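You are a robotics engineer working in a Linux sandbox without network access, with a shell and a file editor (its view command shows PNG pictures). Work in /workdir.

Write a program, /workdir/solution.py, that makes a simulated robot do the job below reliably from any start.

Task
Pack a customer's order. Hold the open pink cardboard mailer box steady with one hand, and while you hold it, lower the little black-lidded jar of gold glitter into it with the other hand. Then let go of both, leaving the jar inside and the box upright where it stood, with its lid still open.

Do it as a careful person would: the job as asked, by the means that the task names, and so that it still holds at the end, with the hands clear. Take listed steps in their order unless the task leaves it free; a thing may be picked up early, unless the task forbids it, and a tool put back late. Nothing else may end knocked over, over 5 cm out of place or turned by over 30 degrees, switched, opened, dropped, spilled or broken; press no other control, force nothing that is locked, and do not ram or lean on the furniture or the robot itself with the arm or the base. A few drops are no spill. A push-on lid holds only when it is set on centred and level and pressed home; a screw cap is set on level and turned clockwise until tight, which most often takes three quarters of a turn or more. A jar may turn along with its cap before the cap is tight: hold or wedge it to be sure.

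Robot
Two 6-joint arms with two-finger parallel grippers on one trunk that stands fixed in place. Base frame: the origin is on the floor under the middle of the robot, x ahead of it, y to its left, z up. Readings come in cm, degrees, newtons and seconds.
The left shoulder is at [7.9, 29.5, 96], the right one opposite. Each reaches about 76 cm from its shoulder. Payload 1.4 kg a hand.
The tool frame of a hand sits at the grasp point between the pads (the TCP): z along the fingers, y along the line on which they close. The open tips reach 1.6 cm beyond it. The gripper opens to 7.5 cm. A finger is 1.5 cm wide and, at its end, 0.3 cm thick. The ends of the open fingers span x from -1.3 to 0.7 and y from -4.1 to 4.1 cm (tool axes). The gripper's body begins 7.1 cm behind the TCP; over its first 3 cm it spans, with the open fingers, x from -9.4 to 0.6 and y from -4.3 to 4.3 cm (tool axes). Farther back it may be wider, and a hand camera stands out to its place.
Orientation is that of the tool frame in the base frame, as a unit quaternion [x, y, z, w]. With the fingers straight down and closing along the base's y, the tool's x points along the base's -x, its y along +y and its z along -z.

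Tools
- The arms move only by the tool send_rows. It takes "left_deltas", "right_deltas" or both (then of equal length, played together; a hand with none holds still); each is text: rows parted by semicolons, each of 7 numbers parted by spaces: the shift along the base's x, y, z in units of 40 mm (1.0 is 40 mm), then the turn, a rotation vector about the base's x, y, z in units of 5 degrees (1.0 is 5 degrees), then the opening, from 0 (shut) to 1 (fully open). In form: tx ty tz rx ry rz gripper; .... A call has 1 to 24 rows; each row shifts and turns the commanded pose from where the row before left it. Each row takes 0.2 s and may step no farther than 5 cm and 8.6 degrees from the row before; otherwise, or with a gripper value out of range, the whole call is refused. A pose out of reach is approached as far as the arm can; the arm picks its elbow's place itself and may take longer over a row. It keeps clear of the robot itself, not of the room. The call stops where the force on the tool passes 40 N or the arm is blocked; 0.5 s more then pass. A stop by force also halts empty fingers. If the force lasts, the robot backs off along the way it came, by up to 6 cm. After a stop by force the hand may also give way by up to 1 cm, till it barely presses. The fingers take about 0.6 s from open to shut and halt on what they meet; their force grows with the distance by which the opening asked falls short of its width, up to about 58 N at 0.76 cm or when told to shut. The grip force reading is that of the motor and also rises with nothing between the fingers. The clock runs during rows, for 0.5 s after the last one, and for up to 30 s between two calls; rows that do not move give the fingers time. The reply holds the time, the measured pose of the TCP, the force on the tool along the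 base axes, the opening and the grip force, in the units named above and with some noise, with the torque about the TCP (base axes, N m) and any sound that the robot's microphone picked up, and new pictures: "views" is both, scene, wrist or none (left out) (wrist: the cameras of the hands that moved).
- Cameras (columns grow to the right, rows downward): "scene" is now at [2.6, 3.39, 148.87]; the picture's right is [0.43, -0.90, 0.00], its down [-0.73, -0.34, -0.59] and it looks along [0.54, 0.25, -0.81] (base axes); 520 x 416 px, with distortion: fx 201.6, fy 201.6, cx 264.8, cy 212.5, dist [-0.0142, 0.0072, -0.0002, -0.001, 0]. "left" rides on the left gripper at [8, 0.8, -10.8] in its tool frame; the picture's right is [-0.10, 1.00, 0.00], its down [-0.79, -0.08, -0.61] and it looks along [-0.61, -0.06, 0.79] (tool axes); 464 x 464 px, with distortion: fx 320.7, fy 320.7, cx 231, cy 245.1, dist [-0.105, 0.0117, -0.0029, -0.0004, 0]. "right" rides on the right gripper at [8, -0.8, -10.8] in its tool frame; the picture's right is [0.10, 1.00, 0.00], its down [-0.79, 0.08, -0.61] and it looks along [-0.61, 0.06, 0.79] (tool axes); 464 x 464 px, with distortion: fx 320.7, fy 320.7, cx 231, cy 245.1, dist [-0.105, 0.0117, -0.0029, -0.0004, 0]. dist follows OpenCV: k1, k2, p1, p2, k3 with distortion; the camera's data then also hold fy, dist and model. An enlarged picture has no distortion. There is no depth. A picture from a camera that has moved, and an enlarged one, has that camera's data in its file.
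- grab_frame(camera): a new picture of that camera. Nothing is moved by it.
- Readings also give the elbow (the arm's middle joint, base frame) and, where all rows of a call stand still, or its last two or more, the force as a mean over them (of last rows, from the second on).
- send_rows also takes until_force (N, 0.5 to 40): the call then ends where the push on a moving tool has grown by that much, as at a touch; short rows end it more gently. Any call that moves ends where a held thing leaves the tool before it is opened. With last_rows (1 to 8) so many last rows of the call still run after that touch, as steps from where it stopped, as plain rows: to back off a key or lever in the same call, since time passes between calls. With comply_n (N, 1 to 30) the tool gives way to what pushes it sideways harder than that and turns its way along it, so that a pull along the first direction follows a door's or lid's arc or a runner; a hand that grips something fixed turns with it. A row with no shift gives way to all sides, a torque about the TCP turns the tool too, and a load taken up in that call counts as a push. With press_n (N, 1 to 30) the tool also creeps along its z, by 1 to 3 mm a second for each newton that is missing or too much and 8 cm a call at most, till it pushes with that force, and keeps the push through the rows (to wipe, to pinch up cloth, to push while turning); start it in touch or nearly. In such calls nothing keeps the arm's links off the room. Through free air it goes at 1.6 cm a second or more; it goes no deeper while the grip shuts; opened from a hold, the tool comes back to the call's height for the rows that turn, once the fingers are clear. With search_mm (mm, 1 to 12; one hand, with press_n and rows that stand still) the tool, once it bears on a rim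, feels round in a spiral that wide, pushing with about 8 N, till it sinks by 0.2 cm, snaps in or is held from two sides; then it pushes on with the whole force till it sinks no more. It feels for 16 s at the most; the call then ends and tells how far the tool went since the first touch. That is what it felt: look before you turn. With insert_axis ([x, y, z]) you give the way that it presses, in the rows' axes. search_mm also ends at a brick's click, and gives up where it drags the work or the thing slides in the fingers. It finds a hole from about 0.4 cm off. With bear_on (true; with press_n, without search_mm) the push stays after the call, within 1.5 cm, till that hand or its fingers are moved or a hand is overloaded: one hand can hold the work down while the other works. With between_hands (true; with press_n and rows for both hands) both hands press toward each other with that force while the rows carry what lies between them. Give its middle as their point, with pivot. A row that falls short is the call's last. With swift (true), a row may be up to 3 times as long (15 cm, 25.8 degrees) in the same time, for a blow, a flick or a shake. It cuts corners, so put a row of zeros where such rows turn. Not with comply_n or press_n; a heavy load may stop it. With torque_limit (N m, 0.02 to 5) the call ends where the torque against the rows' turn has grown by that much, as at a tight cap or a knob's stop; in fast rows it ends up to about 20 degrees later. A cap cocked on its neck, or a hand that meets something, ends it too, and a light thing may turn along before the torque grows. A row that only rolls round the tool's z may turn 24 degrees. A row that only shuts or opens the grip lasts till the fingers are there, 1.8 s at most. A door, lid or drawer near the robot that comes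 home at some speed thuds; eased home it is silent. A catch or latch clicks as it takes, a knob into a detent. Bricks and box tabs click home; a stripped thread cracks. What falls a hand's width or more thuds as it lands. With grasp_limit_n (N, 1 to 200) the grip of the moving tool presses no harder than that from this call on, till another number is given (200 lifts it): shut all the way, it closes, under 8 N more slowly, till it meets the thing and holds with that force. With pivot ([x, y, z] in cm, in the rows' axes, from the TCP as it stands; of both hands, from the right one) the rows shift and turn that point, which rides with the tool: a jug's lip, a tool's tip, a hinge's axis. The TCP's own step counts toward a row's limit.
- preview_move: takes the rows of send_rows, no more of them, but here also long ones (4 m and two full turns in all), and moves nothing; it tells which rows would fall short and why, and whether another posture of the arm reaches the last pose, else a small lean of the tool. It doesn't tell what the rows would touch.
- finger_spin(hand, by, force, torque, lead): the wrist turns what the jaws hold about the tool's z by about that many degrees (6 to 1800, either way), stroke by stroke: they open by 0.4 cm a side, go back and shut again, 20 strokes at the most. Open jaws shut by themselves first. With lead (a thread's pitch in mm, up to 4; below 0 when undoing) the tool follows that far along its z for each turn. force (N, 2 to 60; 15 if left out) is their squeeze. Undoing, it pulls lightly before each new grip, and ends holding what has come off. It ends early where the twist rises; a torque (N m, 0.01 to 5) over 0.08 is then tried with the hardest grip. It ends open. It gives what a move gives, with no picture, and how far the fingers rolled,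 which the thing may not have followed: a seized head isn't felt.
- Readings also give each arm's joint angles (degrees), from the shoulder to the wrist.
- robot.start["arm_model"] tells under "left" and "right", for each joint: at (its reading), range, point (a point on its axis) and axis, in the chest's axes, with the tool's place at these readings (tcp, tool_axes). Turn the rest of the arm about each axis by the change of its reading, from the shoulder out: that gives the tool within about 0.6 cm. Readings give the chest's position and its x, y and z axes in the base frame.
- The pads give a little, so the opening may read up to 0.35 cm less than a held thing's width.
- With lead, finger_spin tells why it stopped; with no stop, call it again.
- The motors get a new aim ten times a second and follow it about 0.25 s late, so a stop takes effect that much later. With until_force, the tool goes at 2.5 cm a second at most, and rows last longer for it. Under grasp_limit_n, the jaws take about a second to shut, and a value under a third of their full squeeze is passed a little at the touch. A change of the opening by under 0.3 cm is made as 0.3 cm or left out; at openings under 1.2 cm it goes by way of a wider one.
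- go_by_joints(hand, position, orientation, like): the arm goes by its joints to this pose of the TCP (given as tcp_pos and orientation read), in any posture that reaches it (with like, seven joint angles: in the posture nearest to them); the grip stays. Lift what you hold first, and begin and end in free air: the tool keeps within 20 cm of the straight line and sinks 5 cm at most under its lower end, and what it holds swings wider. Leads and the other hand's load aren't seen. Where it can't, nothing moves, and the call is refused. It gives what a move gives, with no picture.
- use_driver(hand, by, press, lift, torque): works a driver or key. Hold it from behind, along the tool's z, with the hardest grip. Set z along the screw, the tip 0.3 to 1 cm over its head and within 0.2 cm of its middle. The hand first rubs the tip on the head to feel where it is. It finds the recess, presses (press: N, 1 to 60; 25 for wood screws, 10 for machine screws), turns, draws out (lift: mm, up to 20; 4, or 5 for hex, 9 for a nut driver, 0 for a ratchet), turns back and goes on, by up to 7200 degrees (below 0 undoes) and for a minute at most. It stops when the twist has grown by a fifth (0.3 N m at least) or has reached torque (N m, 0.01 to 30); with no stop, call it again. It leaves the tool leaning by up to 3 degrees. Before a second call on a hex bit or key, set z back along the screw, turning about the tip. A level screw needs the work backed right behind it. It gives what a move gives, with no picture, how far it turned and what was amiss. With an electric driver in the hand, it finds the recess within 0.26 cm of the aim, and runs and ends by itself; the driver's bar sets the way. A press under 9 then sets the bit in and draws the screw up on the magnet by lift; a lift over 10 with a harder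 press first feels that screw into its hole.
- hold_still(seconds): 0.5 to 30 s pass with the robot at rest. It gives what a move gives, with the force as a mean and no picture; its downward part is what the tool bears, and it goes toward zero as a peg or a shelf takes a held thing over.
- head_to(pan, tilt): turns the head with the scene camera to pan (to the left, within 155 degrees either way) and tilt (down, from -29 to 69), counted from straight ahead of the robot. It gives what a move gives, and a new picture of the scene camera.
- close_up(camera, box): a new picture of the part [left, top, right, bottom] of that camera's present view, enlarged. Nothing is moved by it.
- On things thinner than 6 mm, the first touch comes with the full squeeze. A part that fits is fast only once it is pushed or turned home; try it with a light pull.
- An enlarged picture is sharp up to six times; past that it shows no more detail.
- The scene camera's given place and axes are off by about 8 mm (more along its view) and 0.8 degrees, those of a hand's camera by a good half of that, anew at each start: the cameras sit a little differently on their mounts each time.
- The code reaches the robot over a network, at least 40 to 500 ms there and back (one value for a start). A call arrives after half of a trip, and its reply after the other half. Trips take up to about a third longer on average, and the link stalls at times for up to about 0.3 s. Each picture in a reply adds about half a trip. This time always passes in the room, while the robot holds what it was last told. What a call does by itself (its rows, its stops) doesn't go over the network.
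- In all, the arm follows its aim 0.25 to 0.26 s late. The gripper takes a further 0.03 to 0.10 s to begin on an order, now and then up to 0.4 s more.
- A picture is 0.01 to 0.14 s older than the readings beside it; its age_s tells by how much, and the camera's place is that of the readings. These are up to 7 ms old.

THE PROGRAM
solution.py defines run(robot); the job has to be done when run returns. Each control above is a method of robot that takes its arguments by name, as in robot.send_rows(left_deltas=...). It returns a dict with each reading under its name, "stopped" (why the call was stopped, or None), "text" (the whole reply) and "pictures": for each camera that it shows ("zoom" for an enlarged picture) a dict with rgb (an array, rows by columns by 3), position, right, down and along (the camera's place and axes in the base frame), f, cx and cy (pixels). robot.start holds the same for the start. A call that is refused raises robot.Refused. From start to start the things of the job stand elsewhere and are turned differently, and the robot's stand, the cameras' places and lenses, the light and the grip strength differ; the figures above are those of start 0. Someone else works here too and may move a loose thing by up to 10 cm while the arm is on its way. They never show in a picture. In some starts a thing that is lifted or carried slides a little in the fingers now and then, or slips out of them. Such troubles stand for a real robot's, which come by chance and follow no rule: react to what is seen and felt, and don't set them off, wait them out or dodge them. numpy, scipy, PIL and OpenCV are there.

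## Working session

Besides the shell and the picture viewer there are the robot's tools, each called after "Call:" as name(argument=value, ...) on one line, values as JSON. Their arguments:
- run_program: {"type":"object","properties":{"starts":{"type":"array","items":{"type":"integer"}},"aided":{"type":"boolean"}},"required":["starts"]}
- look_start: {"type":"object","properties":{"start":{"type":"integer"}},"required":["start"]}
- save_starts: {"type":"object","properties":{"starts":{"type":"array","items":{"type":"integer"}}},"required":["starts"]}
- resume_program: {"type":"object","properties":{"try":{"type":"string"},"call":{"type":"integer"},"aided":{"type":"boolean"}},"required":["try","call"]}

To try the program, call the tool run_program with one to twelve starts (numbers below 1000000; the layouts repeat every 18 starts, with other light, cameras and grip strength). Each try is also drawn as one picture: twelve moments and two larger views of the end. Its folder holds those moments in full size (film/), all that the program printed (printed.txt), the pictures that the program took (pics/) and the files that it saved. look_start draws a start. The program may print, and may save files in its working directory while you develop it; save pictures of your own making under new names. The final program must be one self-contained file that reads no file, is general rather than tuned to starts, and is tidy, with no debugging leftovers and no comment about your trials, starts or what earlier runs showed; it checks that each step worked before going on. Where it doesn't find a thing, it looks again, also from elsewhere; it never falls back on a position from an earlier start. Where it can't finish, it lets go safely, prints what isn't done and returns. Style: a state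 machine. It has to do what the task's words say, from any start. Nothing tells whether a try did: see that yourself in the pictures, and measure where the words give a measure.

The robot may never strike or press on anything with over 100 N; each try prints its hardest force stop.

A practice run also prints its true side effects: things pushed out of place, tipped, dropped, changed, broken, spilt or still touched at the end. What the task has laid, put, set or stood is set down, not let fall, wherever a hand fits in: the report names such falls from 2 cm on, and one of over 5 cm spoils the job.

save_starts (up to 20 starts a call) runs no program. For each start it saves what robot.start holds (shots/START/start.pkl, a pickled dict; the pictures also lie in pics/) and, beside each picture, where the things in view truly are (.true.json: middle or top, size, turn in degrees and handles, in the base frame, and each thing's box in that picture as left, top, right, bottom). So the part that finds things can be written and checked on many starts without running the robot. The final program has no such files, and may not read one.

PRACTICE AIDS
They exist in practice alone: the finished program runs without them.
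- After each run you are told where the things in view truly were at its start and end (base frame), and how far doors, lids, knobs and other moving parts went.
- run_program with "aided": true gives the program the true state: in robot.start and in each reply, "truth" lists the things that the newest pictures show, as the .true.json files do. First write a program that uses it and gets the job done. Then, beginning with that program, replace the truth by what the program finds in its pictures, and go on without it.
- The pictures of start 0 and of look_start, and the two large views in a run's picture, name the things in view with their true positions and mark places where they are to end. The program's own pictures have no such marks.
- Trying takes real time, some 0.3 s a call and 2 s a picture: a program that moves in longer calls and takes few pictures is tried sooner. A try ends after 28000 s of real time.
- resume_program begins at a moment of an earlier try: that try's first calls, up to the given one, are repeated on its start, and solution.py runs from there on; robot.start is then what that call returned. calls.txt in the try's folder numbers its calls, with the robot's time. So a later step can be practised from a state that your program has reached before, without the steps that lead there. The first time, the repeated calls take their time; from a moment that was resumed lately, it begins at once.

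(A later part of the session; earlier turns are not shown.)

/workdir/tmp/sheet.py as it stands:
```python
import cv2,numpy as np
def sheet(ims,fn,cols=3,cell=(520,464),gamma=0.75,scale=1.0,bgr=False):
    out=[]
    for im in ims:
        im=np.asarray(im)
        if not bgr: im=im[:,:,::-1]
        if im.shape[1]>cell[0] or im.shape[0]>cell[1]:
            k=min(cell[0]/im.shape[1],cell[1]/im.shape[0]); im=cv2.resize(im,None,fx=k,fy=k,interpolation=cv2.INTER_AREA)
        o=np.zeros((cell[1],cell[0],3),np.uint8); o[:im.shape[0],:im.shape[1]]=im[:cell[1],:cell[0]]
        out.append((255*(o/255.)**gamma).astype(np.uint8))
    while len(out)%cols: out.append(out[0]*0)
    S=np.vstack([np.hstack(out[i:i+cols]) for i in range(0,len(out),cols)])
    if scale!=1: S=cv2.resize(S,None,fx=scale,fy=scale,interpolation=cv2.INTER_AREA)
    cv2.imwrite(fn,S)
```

```bash
cd /workdir && ls runs | tail -20 && cat runs/011_start102/trace.txt | cut -c1-230
```

```text
009_start14
009_start15
009_start16
009_start17
009_start7
009_start8
009_start9
010_start0
011_start101
011_start102
011_start103
011_start104
011_start105
011_start106
011_start107
011_start108
011_start109
011_start20
011_start29
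011_start33
SURVEY 0s truth box [37.4, 3.3, 78.0] 6.0/0 jar [49.0, -8.0, 77.6]/0
  #1 3.2s r n=13 d=[ -4.19 -30.07   0.85] r=[ -2.1  -9.8 -20.1]  -> [ 25.82 -43.83 100.04] w=7.50 g=0 F=[-3.  3. -2.] 
  #2 6.5s l n=13 d=[-4.54 30.78  0.79] r=[ 2.2 -9.8 20.2]  -> [25.78 43.91 99.93] w=7.50 g=0 F=[-3. -1. -3.] 
  scene box (array([37.67,  2.69, 77.83]), np.float64(6.9), np.float64(115.8), np.float64(0.98), 147)
  jar False [ 66.7  -40.75  77.84] from [ 66.17 -40.31  77.83] sh 0.35 dk 1.83 g 0.03 db 0.16
  jar True [49.45 -8.42 77.84] from [49.17 -8.31 77.83] sh 1.00 dk 1.19 g 0.51 db 0.12
  fit l True ov 0.97 ed 129 db 0.19 d [ 0.06 -0.18  1.84] [-1.3  2.6  0.7] bias [0. 0. 0.] [0. 0. 0.] cam [ 0.35  0.24 -0.08] 0.74 at [-5.78 11.13 23.22]
  fit r True ov 0.96 ed 109 db 0.56 d [ 0.56 -0.92  1.67] [ 0.1 -0.5  0.9] bias [0. 0. 0.] [0. 0. 0.] cam [-0.11 -0.13  0.94] 0.86 at [ -8.97 -16.58  22.99]
PLAN_ALL 8s truth box [37.4, 3.3, 78.0] 6.0/0 jar [49.0, -8.0, 77.6]/0
  plan 0.45 left hold [-2.7   7.86  3.5 ] [  6.88 -20.  ] pick [ 49.45  -8.42  80.14 110.    40.  ] place [ 0.   -4.    2.65] [100.  40.]
HOLD_BOX 8s truth box [37.4, 3.3, 78.0] 6.0/0 jar [49.0, -8.0, 77.6]/0
  route gap 5.0 to [ 35.29  10.32  91.2    6.88 -12.  ]
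  #7 18.7s l n=15 d=[  9.45 -33.42 -10.57] r=[ -3.3  19.1 -13.8]  -> [35.61 10.74 89.61] w=5.59 g=0 F=[-4.  1. -0.] 
  fit l True ov 0.98 ed 111 db 0.12 d [0.35 0.06 0.2 ] [ 0.1 -0.   0.2] bias [ 0.06 -0.18  1.84] [ 1.3  2.6 -0.7] cam [ 0.35  0.24 -0.08] 0.74 at [-0.67  8.06 13.84]
  #9 21.1s l n=7 d=[-1.97 -0.45 -6.31] r=[-0.7  8.8 -0.1]  -> [33.68 10.31 83.54] w=5.59 g=0 F=[-2.  1.  1.] 
  fit l True ov 0.94 ed 84 db 0.22 d [ 0.19 -0.07  0.09] [-0.5 -0.   0.5] bias [ 0.41 -0.12  2.03] [ 1.2  2.6 -0.9] cam [ 0.35  0.24 -0.08] 0.74 at [-2.44  7.77  7.82]
  #11 23.7s l n=8 d=[-0.23  0.05 -4.33] r=[-0.1 -0.2 -0.7]  -> [33.59 10.26 79.23] w=5.59 g=0 F=[0. 1. 1.] 
  fit l True ov 0.93 ed 52 db 0.28 d [-0.08 -0.03  0.03] [ 0.1 -0.1 -0.1] bias [ 0.6  -0.19  2.12] [ 1.8  2.6 -1.2] cam [ 0.35  0.24 -0.08] 0.74 at [-2.6   7.72  3.53]
  #13 28.6s l n=1 d=[0. 0. 0.] r=[0. 0. 0.] {'grasp_limit_n': 10} -> [33.52 10.26 79.1 ] w=0.32 g=12 F=[-0.  1.  0.] 
  fit l True ov 0.98 ed 25 db 0.32 d [-0.28  0.07  0.21] [ 0.1 -0.1 -0.4] bias [ 0.51 -0.22  2.16] [ 1.7  2.5 -1.2] cam [ 0.35  0.24 -0.08] 0.74 at [-2.95  7.84  3.64]
SIGHT_BOX 29s truth box [37.5, 3.2, 78.0] 6.0/0 jar [49.0, -8.0, 77.6]/0
  route gap 3.7 to [ 39.15  -6.98  93.37 100.    40.  ]
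  #15 33.6s r n=20 d=[12.69 37.83 -8.39] r=[ 16.4 -19.2 119.5]  -> [38.84 -6.45 91.7 ] w=7.50 g=0 F=[-4. -2. -1.] 
  fit r True ov 0.98 ed 130 db 0.12 d [0.16 0.1  0.16] [-0.9  0.2  0. ] bias [ 0.56 -0.92  1.67] [-0.1 -0.5 -0.9] cam [-0.11 -0.13  0.94] 0.86 at [  0.37 -10.15  15.6 ]
PLAN_PACKING 34s truth box [37.4, 3.2, 78.0] 6.0/0 jar [49.0, -8.0, 77.6]/0
  plan 0.25 left hold [-3.02  7.85  3.43] [  6.79 -20.  ] pick [ 49.45  -8.42  80.14 110.    40.  ] place [-0.   -4.    2.65] [100.  40.]
PICK_JAR 34s truth box [37.4, 3.2, 78.0] 6.0/0 jar [49.0, -8.0, 77.6]/0
  route gap 4.0 to [ 50.11 -10.23  86.44 110.    40.  ]
  #17 37.2s r n=7 d=[10.54 -2.96 -7.09] r=[ 0.4  0.3 10.4]  -> [49.31 -9.12 84.85] w=7.50 g=0 F=[-7. -1.  0.] 
  jar True [49.87 -9.   77.81] from [49.45 -8.42 77.84] sh 0.75 dk 1.02 g 0.65 db 0.17
  #19 39.5s r n=6 d=[-0.17  0.94 -2.57] r=[-0.  -0.1 -0.7]  -> [49.44 -8.33 82.39] w=7.50 g=0 F=[8. 1. 1.] 
  #20 40.8s r n=3 d=[-0.3   0.15 -0.11] r=[-0.   0.3  0.1]  -> [48.89 -8.19 81.87] w=7.50 g=0 F=[-6. -1.  0.] 
  #21 42.1s r n=3 d=[0.25 0.01 0.41] r=[ 0.2 -0.6 -0. ]  -> [49.15 -8.12 82.08] w=7.50 g=0 F=[ 1. -0. -1.] 
  jar True [49.97 -9.33 78.04] from [49.87 -9.   77.84] sh 0.63 dk 1.08 g 0.65 db 0.15
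  #23 43.8s r n=3 d=[ 0.09 -0.39  0.4 ] r=[ 0.  -0.1 -0.1]  -> [48.97 -8.39 82.11] w=7.50 g=0 F=[-0.  0. -1.] 
  #24 45.1s r n=3 d=[ 0.27 -0.12  0.37] r=[ 0.2 -0.7 -0.2]  -> [49.23 -8.43 82.25] w=7.50 g=0 F=[ 5.  2. -1.] 
  #25 47.1s r n=7 d=[ 0.01 -0.08 -3.77] r=[-0.   0.  -0.1]  -> [49.71 -8.44 79.97] w=7.50 g=0 F=[-2.  0.  1.] 
  #26 48.6s r n=4 d=[-0.46 -0.07 -1.49] r=[-0.5  1.5 -0.1]  -> [49.18 -8.6  78.27] w=7.50 g=0 F=[-0. -1.  1.] 
  #27 50.9s r n=1 d=[0. 0. 0.] r=[0. 0. 0.] {'grasp_limit_n': 25} -> [49.19 -8.6  78.13] w=4.00 g=22 F=[-0.  0.  2.] 
CARRY_JAR 51s truth box [37.4, 3.2, 78.0] 6.0/0 jar [49.0, -8.0, 77.6]/0
  #29 53.1s r n=6 d=[0.  0.  5.6] r=[ 0.  -0.1  0. ]  -> [48.71 -8.78 82.41] w=4.00 g=22 F=[-1.  0. -2.] 
  route gap 1.4 to [ 38.51  -1.33  85.39 100.    40.  ]
  #31 56.8s r n=13 d=[-10.93   8.27   1.32] r=[ 0.4 -1.7 -9.9]  -> [37.97 -0.58 84.19] w=4.00 g=22 F=[ 4.  1. -1.] 
LOWER_JAR 57s truth box [37.4, 3.2, 78.0] 6.0/0 jar [37.9, -0.2, 83.6]/0
  fit l True ov 0.97 ed 34 db 0.31 d [-0.06  0.01  0.41] [ 0.4 -0.5 -0.2] bias [ 0.51 -0.22  2.16] [ 1.7  2.5 -1.2] cam [ 0.35  0.24 -0.08] 0.74 at [-3.06  7.84  3.81]
  fit r True ov 0.96 ed 100 db 0.04 d [0.04 0.   0.21] [-0.3  0.3  0.1] bias [ 0.73 -0.82  1.66] [-0.4  0.4 -0.7] cam [-0.11 -0.13  0.94] 0.86 at [ 0.24 -4.16  8.12]
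  #34 59.3s r n=6 d=[-0.23  0.07 -3.08] r=[ 0.5 -0.  -0. ]  -> [38.01 -0.43 81.95] w=4.00 g=22 F=[2. 1. 1.] 
  fit r True ov 0.92 ed 117 db 0.02 d [0.   0.05 0.05] [-0.1 -0.2  0.1] bias [ 0.77 -0.82  1.87] [-0.7  0.6 -0.6] cam [-0.11 -0.13  0.94] 0.86 at [ 0.3  -4.    5.95]
  #36 61.5s r n=6 d=[-0.28 -0.13 -3.13] r=[-0.3  1.5 -0. ]  -> [37.73 -0.64 78.71] w=4.00 g=22 F=[-2. -2.  1.] 
  #37 62.8s r n=3 d=[ 0.   0.  -0.6] r=[0. 0. 0.]  -> [37.78 -0.52 78.56] w=4.00 g=23 F=[-2. -1.  4.] 
RELEASE_JAR 63s truth box [37.4, 3.2, 78.0] 6.0/0 jar [37.8, -0.1, 78.0]/1
  #38 63.9s r n=1 d=[0. 0. 0.] r=[0. 0. 0.]  -> [37.8  -0.44 78.57] w=5.31 g=0 F=[-3. -2.  3.] 
  #39 66.4s r n=9 d=[0.   0.   5.34] r=[-0.1  0.4  0. ]  -> [37.31 -0.79 82.37] w=5.31 g=0 F=[ 1.  1. -2.] 
  route gap 1.2 to [39.23 -5.02 89.07 99.78 40.16]
  #40 68.9s r n=5 d=[ 1.15 -3.46  4.79] r=[ 1.  -1.2 -0.1]  -> [38.4  -4.16 87.13] w=5.31 g=0 F=[ 0.  0. -2.] 
  fit r True ov 0.96 ed 127 db 0.09 d [-0.03  0.09 -0.08] [0.5 0.3 0.4] bias [ 0.78 -0.77  1.92] [-0.6  0.8 -0.8] cam [-0.11 -0.13  0.94] 0.86 at [ 0.19 -7.66 11.04]
  jar False [38.56 -1.29 78.18] from [38.56 -1.29 78.18] sh 0.00 dk 0.24 g 0.05 db 2.87
  TROUBLE the jar is not seen standing in the box
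RECOVER 69s truth box [37.4, 3.1, 78.0] 6.0/0 jar [37.6, -3.7, 86.6]/0
  #43 70.9s l n=1 d=[0. 0. 0.] r=[0. 0. 0.]  -> [33.47 10.25 79.07] w=5.33 g=0 F=[-2.  2.  0.] 
  #44 73.2s l n=8 d=[0.  0.  4.6] r=[0.1 0.  0. ]  -> [33.08 10.52 82.8 ] w=5.33 g=0 F=[ 0.  0. -2.] 
  route gap 1.6 to [ 35.22  10.18  91.09   6.77 -11.99]
  #45 75.9s l n=5 d=[ 1.63 -0.12  6.14] r=[ 0.4 -9.2 -0. ]  -> [34.8  10.23 89.05] w=5.33 g=0 F=[ 1. -1. -2.] 
SURVEY 76s truth box [37.4, 3.1, 78.0] 6.0/0 jar [37.7, -3.7, 86.6]/0
  route gap 3.6 to [ 26. -44. 100. -20.  10.]
  #46 80.8s r n=20 d=[-13.18 -39.18  10.98] r=[ -13.    25.8 -120.1]  -> [ 25.38 -42.99  98.74] w=7.50 g=0 F=[-2.  1. -2.] 
  route gap 5.0 to [ 26.  44. 100.  20.  10.]
  #47 84.5s l n=15 d=[-9.31 34.01  8.76] r=[  5.8 -21.2  13.4]  -> [25.43 44.01 97.96] w=7.50 g=0 F=[-1. -0. -2.] 
  scene box (array([37.66,  2.54, 77.82]), np.float64(7.2), np.float64(115.8), np.float64(0.98), 146)
  jar False [ 66.69 -40.74  77.84] from [ 66.16 -39.96  77.82] sh 0.33 dk 1.87 g 0.03 db 0.16
  jar False [15.2  44.31 77.82] from [15.66 44.54 77.82] sh 0.27 dk 1.17 g 0.18 db 0.13
  jar False [ 65.36 -40.55  77.83] from [ 64.66 -39.96  77.82] sh 0.38 dk 1.86 g 0.06 db 0.16
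  route gap 5.7 to [ 14. -56. 102. -60.  10.]
  #55 93.9s r n=8 d=[-12.16 -12.31   1.38] r=[  1.3   0.4 -41. ]  -> [ 13.31 -55.34 100.25] w=7.50 g=0 F=[-1.  3. -3.] 
  route gap 6.7 to [ 14.  56. 102.  60.  10.]
  #56 96.2s l n=8 d=[-12.    12.17   1.81] r=[-0.2 -0.1 40. ]  -> [ 13.6   56.18 100.  ] w=7.50 g=0 F=[-1. -4. -2.] 
  scene box (array([37.63,  2.55, 77.89]), np.float64(7.4), np.float64(115.8), np.float64(0.98), 148)
  jar False [ 66.64 -40.7   77.9 ] from [ 66.13 -39.95  77.89] sh 0.31 dk 1.89 g 0.02 db 0.16
  jar False [15.16 44.3  77.89] from [15.13 44.55 77.89] sh 0.31 dk 0.04 g 0.07 db 0.13
  jar False [ 65.27 -40.51  77.9 ] from [ 64.13 -39.45  77.89] sh 0.38 dk 1.95 g 0.08 db 0.16
  jar False [16.19 44.53 77.89] from [16.63 45.05 77.89] sh 0.40 dk 1.15 g 0.16 db 0.13
  TROUBLE the jar is not to be seen
RECOVER 104s truth box [37.4, 3.1, 78.0] 6.0/0 jar [15.1, -55.1, 99.1]/30
SURVEY 104s truth box [37.4, 3.1, 78.0] 6.0/0 jar [15.1, -55.1, 99.1]/30
  route gap 5.6 to [ 26. -44. 100. -20.  10.]
  #65 106.6s r n=8 d=[11.94 12.05 -2.11] r=[ 0.  -0.2 40. ]  -> [ 25.37 -43.41  98.32] w=7.50 g=0 F=[ 1. -1.  1.] 
  route gap 6.9 to [ 26.  44. 100.  20.  10.]
  #66 108.9s l n=8 d=[ 11.88 -12.    -2.2 ] r=[ -0.6   0.7 -39.6]  -> [25.49 44.46 97.94] w=7.50 g=0 F=[-0.  1.  0.] 
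  scene box (array([37.63,  2.54, 77.87]), np.float64(7.3), np.float64(115.8), np.float64(0.98), 145)
  jar False [ 66.66 -40.71  77.88] from [ 66.13 -39.96  77.87] sh 0.33 dk 1.84 g 0.01 db 0.16
  jar False [15.2  44.28 77.87] from [15.63 44.54 77.87] sh 0.29 dk 1.15 g 0.18 db 0.13
  jar False [ 65.28 -40.51  77.88] from [ 64.13 -39.46  77.87] sh 0.40 dk 1.92 g 0.08 db 0.16
  route gap 5.7 to [ 14. -56. 102. -60.  10.]
  #74 119.1s r n=8 d=[-12.08 -11.93   1.88] r=[ -0.3   0.2 -39.7]  -> [ 13.18 -55.17 100.01] w=7.50 g=0 F=[-1.  4. -4.] 
  route gap 6.7 to [ 14.  56. 102.  60.  10.]
  #75 121.4s l n=8 d=[-11.98  11.78   1.93] r=[ 0.1  0.1 39.5]  -> [13.51 56.   99.82] w=7.50 g=0 F=[-0. -3. -2.] 
  scene box (array([37.62,  2.54, 77.88]), np.float64(7.3), np.float64(115.8), np.float64(0.98), 150)
  jar False [ 66.65 -40.7   77.89] from [ 66.12 -39.96  77.88] sh 0.33 dk 1.86 g 0.00 db 0.16
  jar False [ 65.26 -40.5   77.89] from [ 64.12 -39.46  77.88] sh 0.38 dk 1.89 g 0.05 db 0.16
  jar False [16.19 44.51 77.88] from [16.62 45.04 77.88] sh 0.40 dk 1.15 g 0.17 db 0.13
  TROUBLE the jar is not to be seen
RECOVER 129s truth box [37.4, 3.1, 78.0] 6.0/0 jar [15.0, -54.8, 98.9]/30
SURVEY 129s truth box [37.4, 3.1, 78.0] 6.0/0 jar [15.0, -54.8, 98.9]/30
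  route gap 5.8 to [ 26. -44. 100. -20.  10.]
  #83 132.0s r n=8 d=[12.06 11.87 -1.87] r=[ 0.  -0.3 39.8]  -> [ 25.28 -43.44  98.4 ] w=7.50 g=0 F=[ 0. -1.  2.] 
  route gap 6.8 to [ 26.  44. 100.  20.  10.]
  #84 134.3s l n=8 d=[ 11.98 -11.82  -2.  ] r=[ -0.2  -0.  -39.5]  -> [25.52 44.31 97.99] w=7.50 g=0 F=[0. 0. 2.] 
  scene box (array([37.66,  2.55, 77.83]), np.float64(7.3), np.float64(115.8), np.float64(0.98), 147)
  jar False [ 66.69 -40.72  77.84] from [ 66.16 -39.95  77.83] sh 0.33 dk 1.93 g 0.03 db 0.16
  jar False [15.2  44.29 77.83] from [15.66 44.55 77.83] sh 0.37 dk 1.15 g 0.19 db 0.13
  jar False [ 65.35 -40.55  77.84] from [ 65.16 -40.45  77.83] sh 0.38 dk 1.87 g 0.02 db 0.16
  route gap 5.7 to [ 14. -56. 102. -60.  10.]
  #92 144.6s r n=8 d=[-12.  -11.9   1.8] r=[  0.    0.  -39.8]  -> [ 13.47 -55.19  99.91] w=7.50 g=0 F=[-1.  4. -3.] 
  route gap 6.7 to [ 14.  56. 102.  60.  10.]
  #93 146.8s l n=8 d=[-12.02  11.92   1.88] r=[ 0.2 -0.  39.4]  -> [13.45 56.11 99.54] w=7.50 g=0 F=[-0. -2. -1.] 
  scene box (array([37.65,  2.55, 77.85]), np.float64(7.4), np.float64(115.9), np.float64(0.99), 145)
  jar False [ 65.8  -39.97  77.86] from [ 65.65 -39.45  77.85] sh 0.27 dk 2.18 g 0.34 db 0.16
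  jar False [15.16 44.36 77.86] from [15.15 44.55 77.85] sh 0.31 dk 0.03 g 0.08 db 0.13
  jar False [ 65.28 -40.51  77.86] from [ 64.65 -39.95  77.85] sh 0.35 dk 1.84 g 0.08 db 0.16
  jar False [16.21 44.54 77.85] from [16.65 44.55 77.85] sh 0.40 dk 1.18 g 0.17 db 0.13
  TROUBLE the jar is not to be seen
GIVE_UP 154s truth box [37.4, 3.1, 78.0] 6.0/0 jar [15.3, -54.9, 98.8]/29
  route gap 6.0 to [ 26. -44. 100. -20.  10.]
  #102 157.3s r n=8 d=[11.79 11.91 -1.78] r=[ 0.2  0.1 39.7]  -> [ 24.93 -43.41  98.44] w=7.50 g=0 F=[-0. -0. -0.] 
  route gap 7.0 to [ 26.  44. 100.  20.  10.]
  #103 159.6s l n=8 d=[ 12.04 -11.92  -1.73] r=[  0.    0.  -39.4]  -> [25.54 44.36 98.08] w=7.50 g=0 F=[1. 1. 2.] 
END 160s truth box [37.4, 3.1, 78.0] 6.0/0 jar [26.1, -42.0, 97.4]/29
```

```bash
cd /workdir && cat tmp/show.py tmp/lib.py; ls runs/011_start102 runs/011_start102/film; cat runs/011_start102/printed.txt
```

```text
exec(open('/workdir/tmp/lib.py').read())
run=glob.glob('/workdir/runs/%s*'%sys.argv[1])[0]; L=pickle.load(open(run+'/log.pkl','rb'))
lo,hi=(int(sys.argv[2]),int(sys.argv[3])) if len(sys.argv)>3 else (0,999); sc=float(sys.argv[4]) if len(sys.argv)>4 else .7
ims=[]
for e in L:
    if not lo<=e['n']<=hi: continue
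    v=View(e['pic']); im=v.rgb.copy()
    if 'pose' in e: v.pose=Pose(*e['pose'])
    if 'box' in e: draw_box(v,Pose(*e['box'][:2]),e['box'][2],im=im)
    for foot,good in e.get('jars',[]):
        a=np.radians(np.arange(0,360,12))
        for z in (0,3.5):
            for q in v.project(foot+np.c_[2.1*np.cos(a),2.1*np.sin(a),a*0+z]):
                if abs(q).max()<5000: cv2.circle(im,tuple(np.round(q).astype(int)),1,(0,255,255) if good else (255,0,0),-1)
    cv2.putText(im,'%d %s %s'%(e['n'],e['state'],e['cam']),(4,16),0,.55,(255,255,0),2); ims.append(im)
sheet(ims,'/workdir/tmp/a.png',cols=min(len(ims),int(2.9/sc+.5)),cell=(464,464),scale=sc); print(len(ims))
import sys,pickle,json,time,glob,os
sys.path.insert(0,'/workdir/tmp')
for _f in sorted(glob.glob('/workdir/src/[a-f]_*.py')): exec(compile(open(_f).read(),_f,'exec'))
from sheet import sheet
np.set_printoptions(precision=2,suppress=True,linewidth=200)
LAY=json.load(open('/workdir/tmp/layouts.json'))
def shot(s): return pickle.load(open(f'/workdir/shots/{s}/start.pkl','rb'))
def trueB(s): x,y,yaw=LAY[s%18][:3]; return Pose([x,y,76],turn([0,0,yaw]))
def draw_box(v,B,lid=115,col=(0,255,0),im=None):
    im=v.rgb.copy() if im is None else im
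    for q in v.project(B.apply(box_edge_points(lid)[0])):
        if abs(q).max()<5000: cv2.circle(im,tuple(np.round(q).astype(int)),1,col,-1)
    return im
runs/011_start102:
calls.txt
film
film.png
log.pkl
pics
printed.txt
solution.py
trace.txt

runs/011_start102/film:
00_0s.png
01_19s.png
02_34s.png
03_51s.png
04_69s.png
05_86s.png
06_98s.png
07_111s.png
08_123s.png
09_136s.png
10_149s.png
11_160s.png
RELEASE_JAR: the jar is not seen standing in the box
SURVEY: the jar is not to be seen
SURVEY: the jar is not to be seen
SURVEY: the jar is not to be seen
Not done: the jar is not packed.
```

```bash
cd /workdir && python3 tmp/show.py 011_start102 21 42 0.9
```

```text
8
```

View /workdir/tmp/a.png

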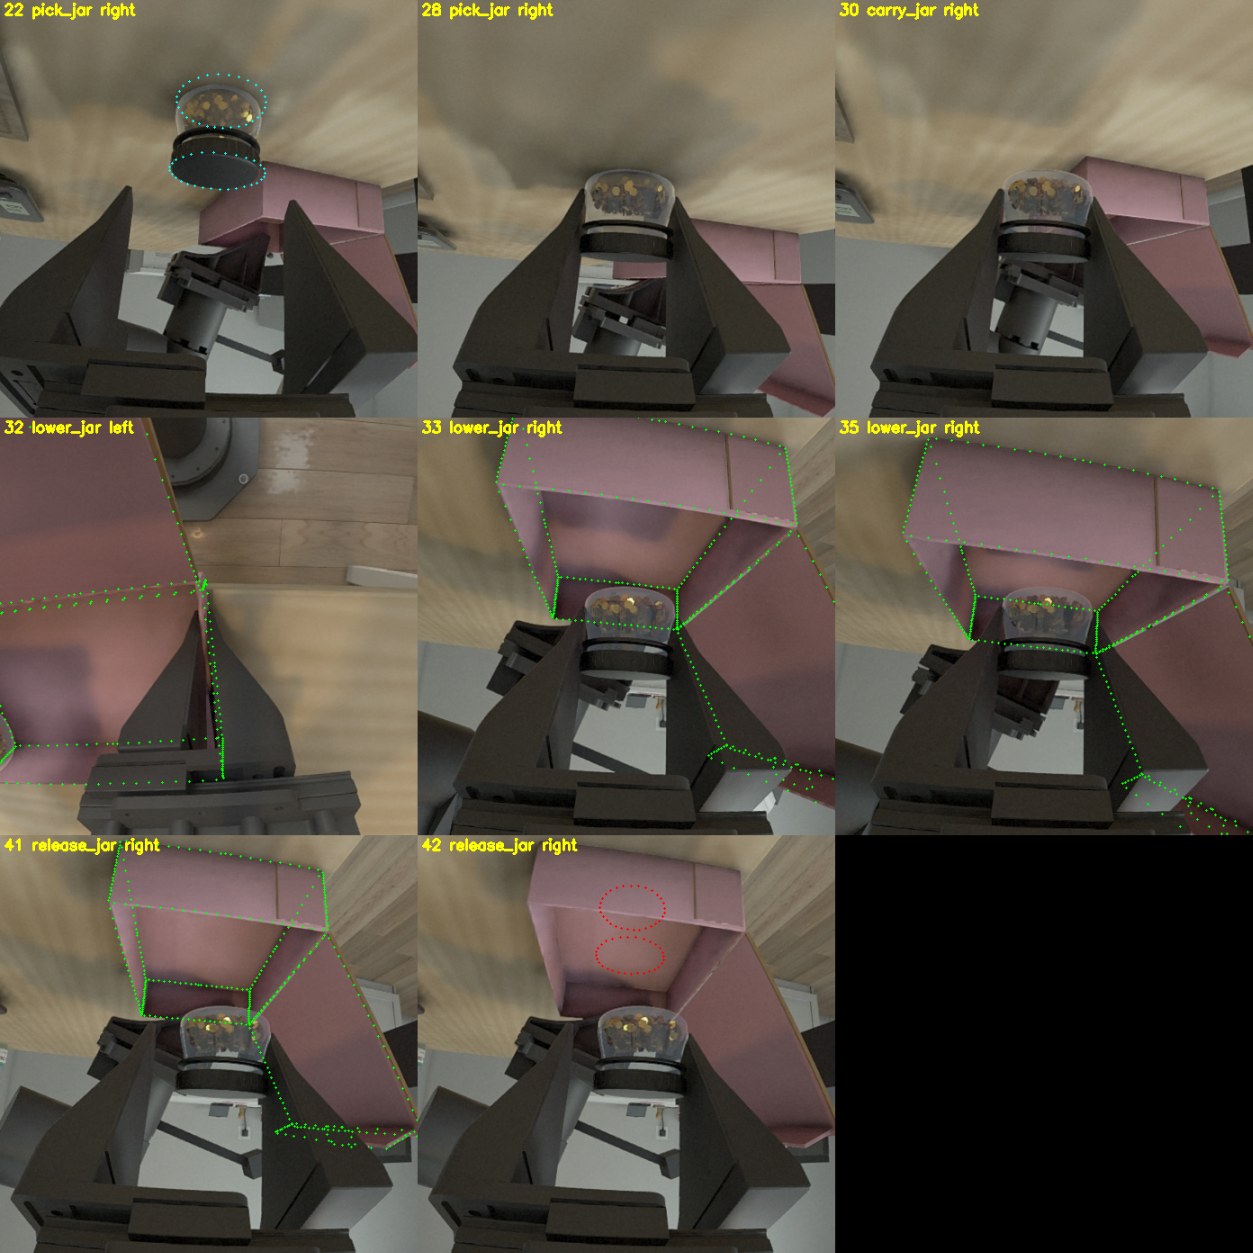

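View /workdir/runs/011_start102/film.png

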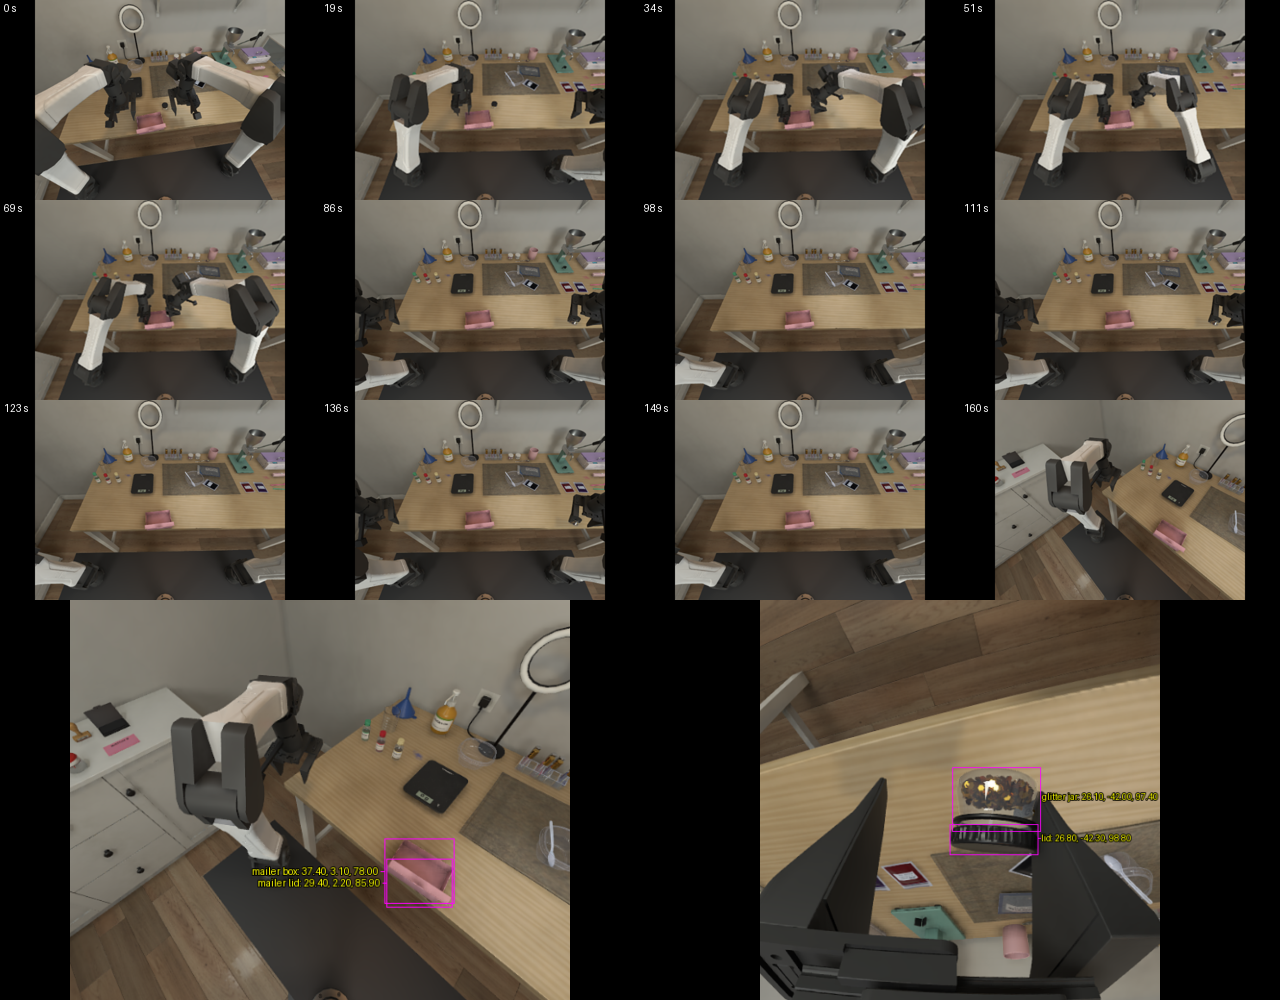

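```bash
cd /workdir && cat > tmp/z1.py <<'E'
exec(open('/workdir/tmp/lib.py').read())
L=pickle.load(open('/workdir/runs/011_start102/log.pkl','rb'))
ims=[]
for e in L:
    if e['n'] in (28,35,41): ims.append(cv2.resize(np.clip((e['pic']['rgb'][170:330,160:340]/255.)**.5*255,0,255).astype(np.uint8),None,fx=3.4,fy=3.4,interpolation=cv2.INTER_CUBIC))
im=cv2.imread('/workdir/runs/011_start102/film.png')[:,:,::-1]
ims.append(cv2.resize(np.clip((im[745:905,915:1095]/255.)**.5*255,0,255).astype(np.uint8),None,fx=3.4,fy=3.4,interpolation=cv2.INTER_CUBIC))
cv2.imwrite('/workdir/tmp/a.png',np.vstack([np.hstack(ims[:2]),np.hstack(ims[2:])])[:,:,::-1])
E
python3 tmp/z1.py; for d in runs/007* runs/008* runs/009* runs/011*; do echo -n "$d "; grep -h "  plan " $d/trace.txt | tail -1 | cut -c1-170 | tr '\n' ' '; grep -h "grasp_limit_n': 25" $d/trace.txt | head -1 | sed 's/.*->//' ; done; head -50 runs/011_start102/calls.txt | cut -c1-150
```

```text
runs/007_start0   plan 0.22 left hold [ 1.3  -7.86  3.43] [ 8.51 30.13] pick [ 47.75  -8.7   78.59 100.    35.  ] place [-0.   4.6  2.7] [100.  35.]  [49.  -6.8 78.5] w=4.02 g=22 F=[-2.  0. -0.] 
runs/007_start3   plan 0.83 left hold [4.66 7.6  3.5 ] [-84.84  45.  ] pick [ 60.3  -14.08  78.88  30.    30.  ] place [ 0.  -4.6  2.7] [30. 30.] runs/008_start1   plan 0.28 left hold [-1.16 -7.77  3.39] [-32.98  35.01] pick [ 52.7   -5.64  77.97 100.    40.  ] place [-0.    3.8   2.65] [50. 40.]  [54.19 -8.22 78.3 ] w=4.08 g=21 F=[-8. -2.  0.] 
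runs/008_start2   plan 0.34 left hold [ 5.08 -7.16  3.41] [-66.89  54.87] pick [49.1  -7.88 79.54 60.   25.  ] place [2.   2.8  2.65] [60. 25.]  [48.67 -8.58 78.51] w=4.02 g=24 F=[-2. -2.  1.] 
runs/008_start3   plan 0.23 left hold [4.52 7.67 3.33] [-84.75  44.37] pick [ 60.5  -14.15  78.64  30.    30.  ] place [-0.   -4.6   2.65] [30. 30.]  [ 58.46 -13.26  78.3 ] w=4.03 g=24 F=[4. 1. 2.] 
runs/008_start4   plan 0.46 left hold [5.21 2.74 3.27] [-70.33  50.36] pick [ 52.83  -9.22  77.12 100.    45.  ] place [ 0.   -3.8   2.65] [110.  45.]  [53.99 -8.21 78.62] w=4.01 g=26 F=[1. 0. 1.] 
runs/008_start5   plan 0.30 left hold [ 1.49 -7.86  3.33] [-9.33 24.84] pick [53.65 -4.26 78.56 90.   45.  ] place [-0.    3.8   2.65] [80. 45.]  [54.02 -3.89 77.3 ] w=4.07 g=25 F=[-1. -1.  1.] 
runs/008_start6   plan 0.45 left hold [ 1.3  -7.83  3.2 ] [-24.78  19.63] pick [53.97 -7.97 78.5  50.   45.  ] place [0.   3.8  2.65] [50. 45.]  [53.89 -8.37 78.46] w=4.04 g=21 F=[-0. -0.  3.] 
runs/009_start10   plan 0.51 left hold [ 4.86 -7.3   3.65] [-24.49  55.37] pick [53.03 -8.42 80.61 90.   40.  ] place [0.   2.8  2.65] [90. 40.]  [53.7  -8.79 78.16] w=4.04 g=22 F=[1. 0. 1.] 
runs/009_start11   plan 1.48 left hold [ 4.6  -7.3   3.69] [-94.41  55.49] pick [49.48 14.02 77.07 70.   40.  ] place [-1.    2.8   2.65] [30. 40.]  [53.3  -3.3  78.82] w=4.01 g=23 F=[ 1. -0.  1.] 
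runs/009_start12   plan 0.24 left hold [-2.49  7.85  3.19] [  5.89 -20.19] pick [ 48.89  -7.38  79.66 100.    40.  ] place [-0.   -3.8   2.65] [100.  40.]  [48.94 -8.3  78.61] w=4.06 g=22 F=[-2. -0.  1.] 
runs/009_start13   plan 0.22 left hold [ 1.62 -7.88  3.44] [-9.02 20.01] pick [49.52 -9.21 80.19 80.   35.  ] place [-0.    4.6   2.65] [80. 35.]  [48.71 -7.93 79.25] w=4.03 g=23 F=[-1. -0.  1.] 
runs/009_start14   plan 0.47 left hold [-1.25 -7.88  3.35] [ 5.71 34.91] pick [53.9  -1.96 79.98 80.   45.  ] place [-0.    3.8   2.65] [80. 45.]  [53.92 -2.15 79.02] w=4.02 g=22 F=[-1. -0.  1.] 
runs/009_start15   plan 0.43 left hold [ 5.25 -6.86  3.46] [-54.42  55.6 ] pick [48.55 -8.79 78.45 80.   25.  ] place [2.   2.8  2.65] [80. 25.]  [49.1  -8.19 79.14] w=4.03 g=23 F=[2. 0. 3.] 
runs/009_start16   plan 0.24 left hold [4.78 7.56 3.22] [-78.67  39.81] pick [ 30.47 -37.66  79.44  50.    30.  ] place [-0.   -4.6   2.65] [50. 30.]  [ 31.78 -37.21  78.3 ] w=4.00 g=22 F=[ 2. -2.  1.] 
runs/009_start17   plan 0.22 left hold [4.7  7.57 3.58] [-65.14  40.  ] pick [ 55.08 -13.85  78.65  70.    35.  ] place [-0.   -4.6   2.65] [70. 35.]  [ 53.91 -13.26  78.72] w=4.05 g=21 F=[ 1. -1.  2.] 
runs/009_start7   plan 0.42 left hold [4.83 7.75 3.77] [-54.55  35.14] pick [59.61 -6.67 79.97 80.   45.  ] place [-0.   -4.6   2.65] [80. 45.]  [59.2  -8.37 78.08] w=4.03 g=22 F=[-6. -2.  2.] 
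runs/009_start8   plan 0.33 left hold [-2.89  7.86  3.54] [ 26.11 -20.43] pick [ 53.93  -8.38  79.9  100.    40.  ] place [-0.   -3.8   2.65] [110.  40.]  [54.04 -8.26 78.08] w=4.03 g=24 F=[-1. -0.  1.] 
runs/009_start9   plan 0.46 left hold [5.21 2.6  3.23] [-99.85  49.83] pick [ 49.3 -12.7  78.9  80.   40. ] place [ 0.   -4.6   2.65] [80. 40.]  [ 49.17 -12.8   78.71] w=4.03 g=23 F=[-1.  0.  1.] 
runs/011_start101   plan 0.54 left hold [ 5.   -6.65  3.26] [ 76.45 -10.05] pick [54.96 -3.67 78.6  40.   40.  ] place [-2.    2.6   2.65] [40. 40.]  [53.61 -2.75 78.42] w=4.03 g=21 F=[-3. -2.  2.] 
runs/011_start102   plan 0.25 left hold [-3.02  7.85  3.43] [  6.79 -20.  ] pick [ 49.45  -8.42  80.14 110.    40.  ] place [-0.   -4.    2.65] [100.  40.]  [49.19 -8.6  78.13] w=4.00 g=22 F=[-0.  0.  2.] 
runs/011_start103   plan 0.24 left hold [ 0.86 -7.84  3.66] [-11.29  49.99] pick [49.23 -7.04 77.37 80.   40.  ] place [0.   4.   2.65] [80. 40.]  [48.31 -7.42 78.89] w=4.02 g=22 F=[-1.  1.  0.] 
runs/011_start104   plan 0.74 left hold [ 2.97 -7.84  3.07] [6.   4.49] pick [53.28 -1.93 79.18 80.   45.  ] place [-0.    4.    2.65] [80. 45.]  [54.02 -1.64 79.1 ] w=4.00 g=23 F=[1. 0. 1.] 
runs/011_start105   plan 0.60 left hold [ 5.2  -4.04  3.38] [-9.63 55.26] pick [ 48.69  -8.09  78.55 110.    35.  ] place [-2.    3.3   2.65] [70. 35.]  [48.85 -7.99 78.43] w=4.10 g=23 F=[-5. -2. -0.] 
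runs/011_start106   plan 0.28 left hold [4.85 7.13 3.44] [-78.1   45.26] pick [ 33.14 -34.22  78.16  60.    40.  ] place [-0.   -4.    2.65] [60. 40.]  [ 32.33 -36.61  78.11] w=4.02 g=22 F=[-1. -1.  1.] 
runs/011_start107   plan 0.25 left hold [4.76 7.3  3.45] [-65.35  44.89] pick [ 55.38 -13.26  78.04  70.    40.  ] place [-0.   -4.    2.65] [70. 40.]  [ 53.87 -12.63  78.3 ] w=4.00 g=22 F=[-7. -2.  2.] 
runs/011_start108   plan 0.38 left hold [ 2.75 -7.85  3.39] [7.82 4.85] pick [49.62 -9.05 78.17 90.   40.  ] place [0.   4.   2.65] [90. 40.]  [48.78 -7.03 78.29] w=3.98 g=20 F=[-1.  0.  1.] 
runs/011_start109   plan 0.25 left hold [-0.8  -7.83  3.42] [-34.59  35.16] pick [ 54.85  -7.57  77.59 100.    40.  ] place [0.   4.   2.65] [50. 40.]  [54.01 -7.64 78.1 ] w=4.02 g=21 F=[-2. -0.  2.] 
runs/011_start20   plan 0.48 left hold [ 5.35 -4.67  3.36] [-22.82  50.16] pick [ 49.52  -7.79  77.67 100.    40.  ] place [-1.    2.6   2.65] [100.  40.]  [48.82 -7.87 78.17] w=3.99 g=23 F=[ 2. -0.  2.] 
runs/011_start29   plan 2.20 left hold [ 5.33 -4.8   3.5 ] [-50.41  55.  ] pick [48.98 15.42 78.47 30.   40.  ] place [-1.    2.6   2.65] [80. 40.]  [53.55 -2.7  78.5 ] w=4.02 g=22 F=[-4. -1.  2.] 
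runs/011_start33   plan 0.42 left hold [ 5.36 -4.76  3.43] [-9.45 54.78] pick [ 49.05 -10.12  78.1   90.    35.  ] place [-2.    2.6   2.65] [80. 35.]  [48.79 -8.26 78.81] w=4.02 g=23 F=[-3. -0.  0.] 
1 3.2 s send_rows
2 6.5 s send_rows
3 7.8 s head_to
4 8.3 s close_up
5 9.4 s close_up
6 9.7 s close_up
7 18.7 s send_rows
8 18.8 s grab_frame
9 21.1 s send_rows
10 21.3 s grab_frame
11 23.7 s send_rows
12 23.9 s grab_frame
13 28.6 s send_rows
14 28.8 s grab_frame
15 33.6 s send_rows
16 33.8 s grab_frame
17 37.2 s send_rows
18 37.4 s grab_frame
19 39.5 s send_rows
20 40.8 s send_rows
21 42.1 s send_rows
22 42.2 s grab_frame
23 43.8 s send_rows
24 45.1 s send_rows
25 47.1 s send_rows
26 48.6 s send_rows
27 50.9 s send_rows
28 51.1 s grab_frame
29 53.1 s send_rows
30 53.2 s grab_frame
31 56.8 s send_rows
32 57.0 s grab_frame
33 57.3 s grab_frame
34 59.3 s send_rows
35 59.5 s grab_frame
36 61.5 s send_rows
37 62.8 s send_rows
38 63.9 s send_rows
39 66.4 s send_rows
40 68.9 s send_rows
41 69.1 s grab_frame
42 69.5 s grab_frame
43 70.9 s send_rows
44 73.2 s send_rows
45 75.9 s send_rows
46 80.8 s send_rows
47 84.5 s send_rows
48 85.6 s head_to
49 85.9 s close_up
50 86.7 s close_up
```

View /workdir/tmp/a.png

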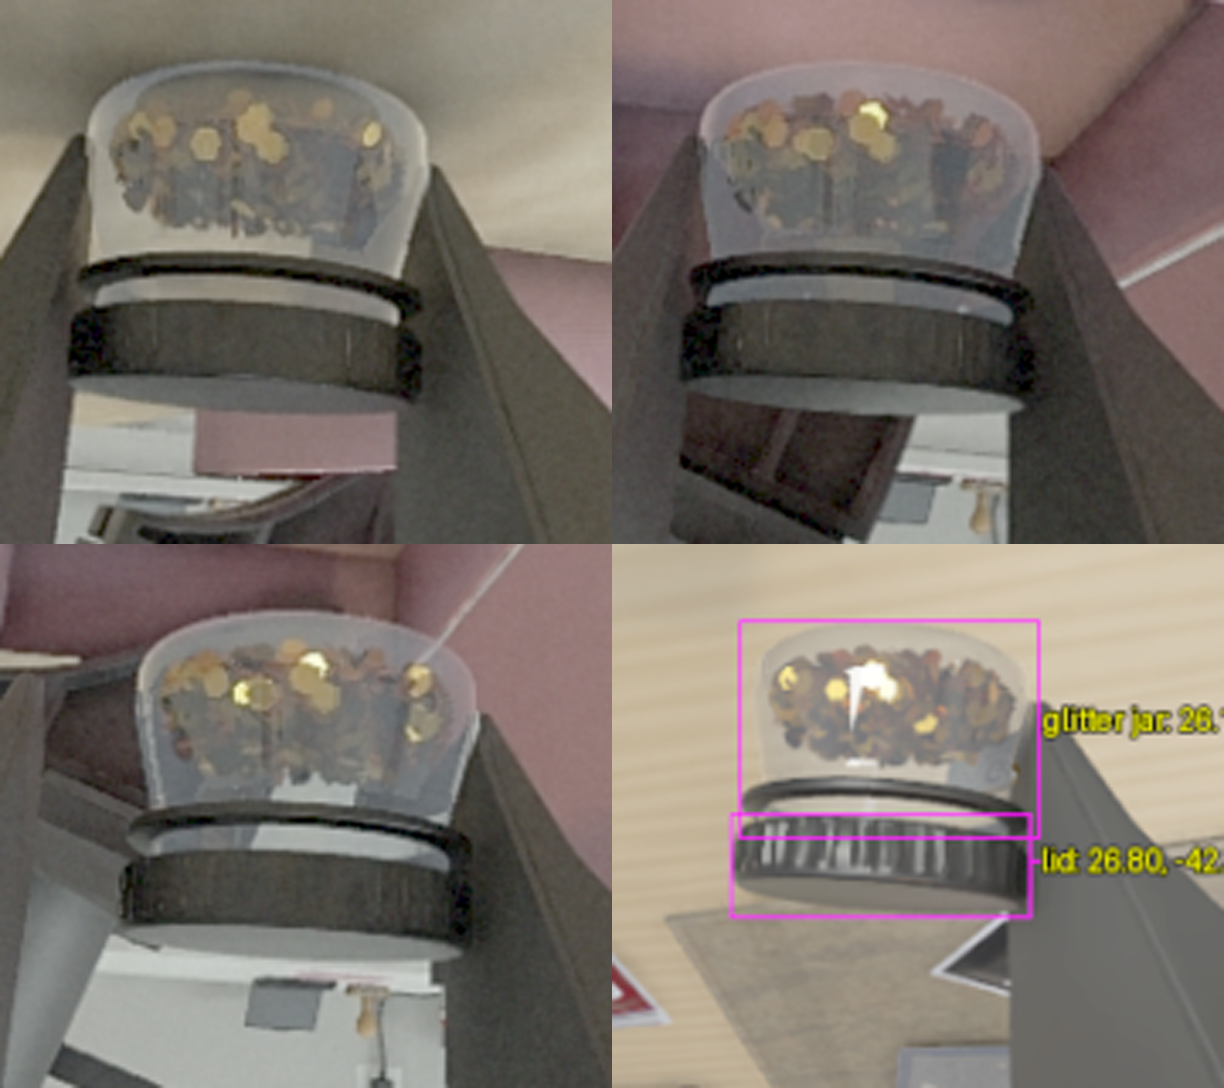

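```bash
cd /workdir && cat > solution.py <<'E'
def run(robot):
    def go(rows, **k):
        r = robot.send_rows(right_deltas=rows, views="wrist", **k)
        t = {t["name"]: t for t in r.get("truth") or []}.get("glitter jar")
        print(rows[:40], r["right_tcp_pos"], r["right_grip_width"], r["right_grasp_force"], t and (t["centre"], t["tilt"]))
    go("0 0 0 0 0 0 0")
    go("0 0 0 0 0 0 0.707")
    go("0 0 .2 0 0 0 0.707;" * 4 + "0 0 0 0 0 0 0.707")
E
```

```text
(no output)
```

Call:
resume_program(try="011_start102", call=27, aided=true)

```text
start 102: the program ran to its end; ended at 55 s after 3 calls; force stops 0; side effects: glitter gold is still touched; glitter gold/cap is still touched; mailer is still touched; picture: runs/012_start102/film.png
truly, at the start (base frame, cm): mailer box middle [37.4, 3.3, 78.0], turned 6.0 degrees; glitter jar middle [49.0, -8.0, 77.6], turned -90.0 degrees; mailer lid middle [29.4, 2.5, 85.9], turned to 115.0 degrees (shut 0.0, open 115.0); lid middle [49.0, -8.0, 79.1], turned -90.0 degrees; kitchen scale tare button middle [62.4, 10.5, 77.9], slid to -0.0 (shut 0.0, open 0.2)
truly, at the end (base frame, cm): mailer box middle [37.4, 3.2, 78.0], turned 6.0 degrees; glitter jar middle [47.8, -8.4, 79.3], turned -90.0 degrees; lid middle [47.9, -8.4, 80.9], turned -90.0 degrees; mailer lid middle [29.4, 2.3, 85.9], turned to 115.0 degrees (shut 0.0, open 115.0); kitchen scale tare button middle [62.4, 10.5, 77.9], slid to -0.0 (shut 0.0, open 0.2); mixing tub middle [71.0, -25.0, 79.9], turned -76.0 degrees; kitchen scale middle [71.0, 16.0, 76.9], turned -90.0 degrees; blue pouch zip middle [71.7, -35.9, 76.8], turned to -0.0 degrees (shut 0.0, open 70.0); work towel middle [77.8, -30.0, 76.3],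 its own corners [[58.8, 0.1, 76.3], [58.8, -59.9, 76.3], [96.9, -60.0, 76.3], [96.8, 0.0, 76.3]], 100% lying open; pigment pouch middle [68.9, -39.0, 76.8], turned -42.0 degrees
truly, parts that move: mailer lid turns from 0 (shut) to 115 (open) degrees: 115 at the start, 115 to 115 on the way, 115 at the end; kitchen scale tare button slides from 0 (shut) to 2 (open) mm: -0 at the start, -0 to -0 on the way, -0 at the end; blue pouch zip turns from 0 (shut) to 70 (open) degrees: -0 at the start, -0 to -0 on the way, -0 at the end
0 0 0 0 0 0 0 [49.21, -8.6, 78.16] 4.0 22.4 ([49.0, -8.0, 77.6], 0)
0 0 0 0 0 0 0.707 [49.25, -8.57, 78.15] 5.31 0.0 ([48.5, -8.2, 77.6], 0)
0 0 .2 0 0 0 0.707;0 0 .2 0 0 0 0.707;0  [48.66, -8.77, 79.91] 5.31 0.0 ([47.8, -8.4, 79.3], 2)
```

Call:
resume_program(try="011_start102", call=35, aided=true)

```text
start 102: the program ran to its end; ended at 64 s after 3 calls; force stops 0; side effects: glitter gold is still touched; glitter gold/cap is still touched; mailer is still touched; picture: runs/013_start102/film.png
truly, at the start (base frame, cm): mailer box middle [37.4, 3.3, 78.0], turned 6.0 degrees; glitter jar middle [49.0, -8.0, 77.6], turned -90.0 degrees; mailer lid middle [29.4, 2.5, 85.9], turned to 115.0 degrees (shut 0.0, open 115.0); lid middle [49.0, -8.0, 79.1], turned -90.0 degrees; kitchen scale tare button middle [62.4, 10.5, 77.9], slid to -0.0 (shut 0.0, open 0.2)
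truly, at the end (base frame, cm): mailer box middle [37.4, 3.2, 78.0], turned 6.0 degrees; glitter jar middle [37.0, -0.3, 83.3], turned -99.0 degrees; lid middle [37.0, -0.3, 84.8], turned -99.0 degrees; mailer lid middle [29.4, 2.3, 85.9], turned to 115.0 degrees (shut 0.0, open 115.0); kitchen scale middle [71.0, 16.0, 76.9], turned -90.0 degrees; plastic spoon middle [71.3, -21.9, 80.5], turned -137.0 degrees; mixing tub middle [71.0, -25.0, 79.9], turned -76.0 degrees
truly, parts that move: mailer lid turns from 0 (shut) to 115 (open) degrees: 115 at the start, 115 to 115 on the way, 115 at the end; kitchen scale tare button slides from 0 (shut) to 2 (open) mm: -0 at the start, -0 to -0 on the way, -0 at the end
0 0 0 0 0 0 0 [38.05, -0.4, 82.05] 4.0 22.3 ([38.1, 0.0, 81.5], 2)
0 0 0 0 0 0 0.707 [38.07, -0.42, 82.01] 5.31 0.0 ([37.5, 0.0, 81.4], 2)
0 0 .2 0 0 0 0.707;0 0 .2 0 0 0 0.707;0  [37.67, -0.65, 83.92] 5.31 0.1 ([37.0, -0.3, 83.3], 0)
```

Call:
resume_program(try="011_start102", call=37, aided=true)

```text
start 102: the program ran to its end; ended at 67 s after 3 calls; force stops 0; side effects: glitter gold is still touched; glitter gold/cap is still touched; mailer is still touched; picture: runs/014_start102/film.png
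truly, at the start (base frame, cm): mailer box middle [37.4, 3.3, 78.0], turned 6.0 degrees; glitter jar middle [49.0, -8.0, 77.6], turned -90.0 degrees; mailer lid middle [29.4, 2.5, 85.9], turned to 115.0 degrees (shut 0.0, open 115.0); lid middle [49.0, -8.0, 79.1], turned -90.0 degrees; kitchen scale tare button middle [62.4, 10.5, 77.9], slid to -0.0 (shut 0.0, open 0.2)
truly, at the end (base frame, cm): mailer box middle [37.4, 3.2, 78.0], turned 6.0 degrees; glitter jar middle [36.6, -0.5, 79.6], turned -100.0 degrees; lid middle [36.6, -0.5, 81.1], turned -100.0 degrees; mailer lid middle [29.4, 2.2, 85.9], turned to 115.0 degrees (shut 0.0, open 115.0); kitchen scale middle [71.0, 16.0, 76.9], turned -90.0 degrees; plastic spoon middle [71.3, -21.9, 80.5], turned -137.0 degrees; mixing tub middle [71.0, -25.0, 79.9], turned -76.0 degrees
truly, parts that move: mailer lid turns from 0 (shut) to 115 (open) degrees: 115 at the start, 115 to 115 on the way, 115 at the end; kitchen scale tare button slides from 0 (shut) to 2 (open) mm: -0 at the start, -0 to -0 on the way, -0 at the end
0 0 0 0 0 0 0 [37.83, -0.45, 78.55] 4.0 22.2 ([37.8, 0.0, 78.0], 1)
0 0 0 0 0 0 0.707 [37.97, -0.32, 78.57] 5.31 0.2 ([37.4, 0.0, 78.0], 1)
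0 0 .2 0 0 0 0.707;0 0 .2 0 0 0 0.707;0  [37.22, -0.77, 80.23] 5.31 0.1 ([36.6, -0.5, 79.6], 1)
```

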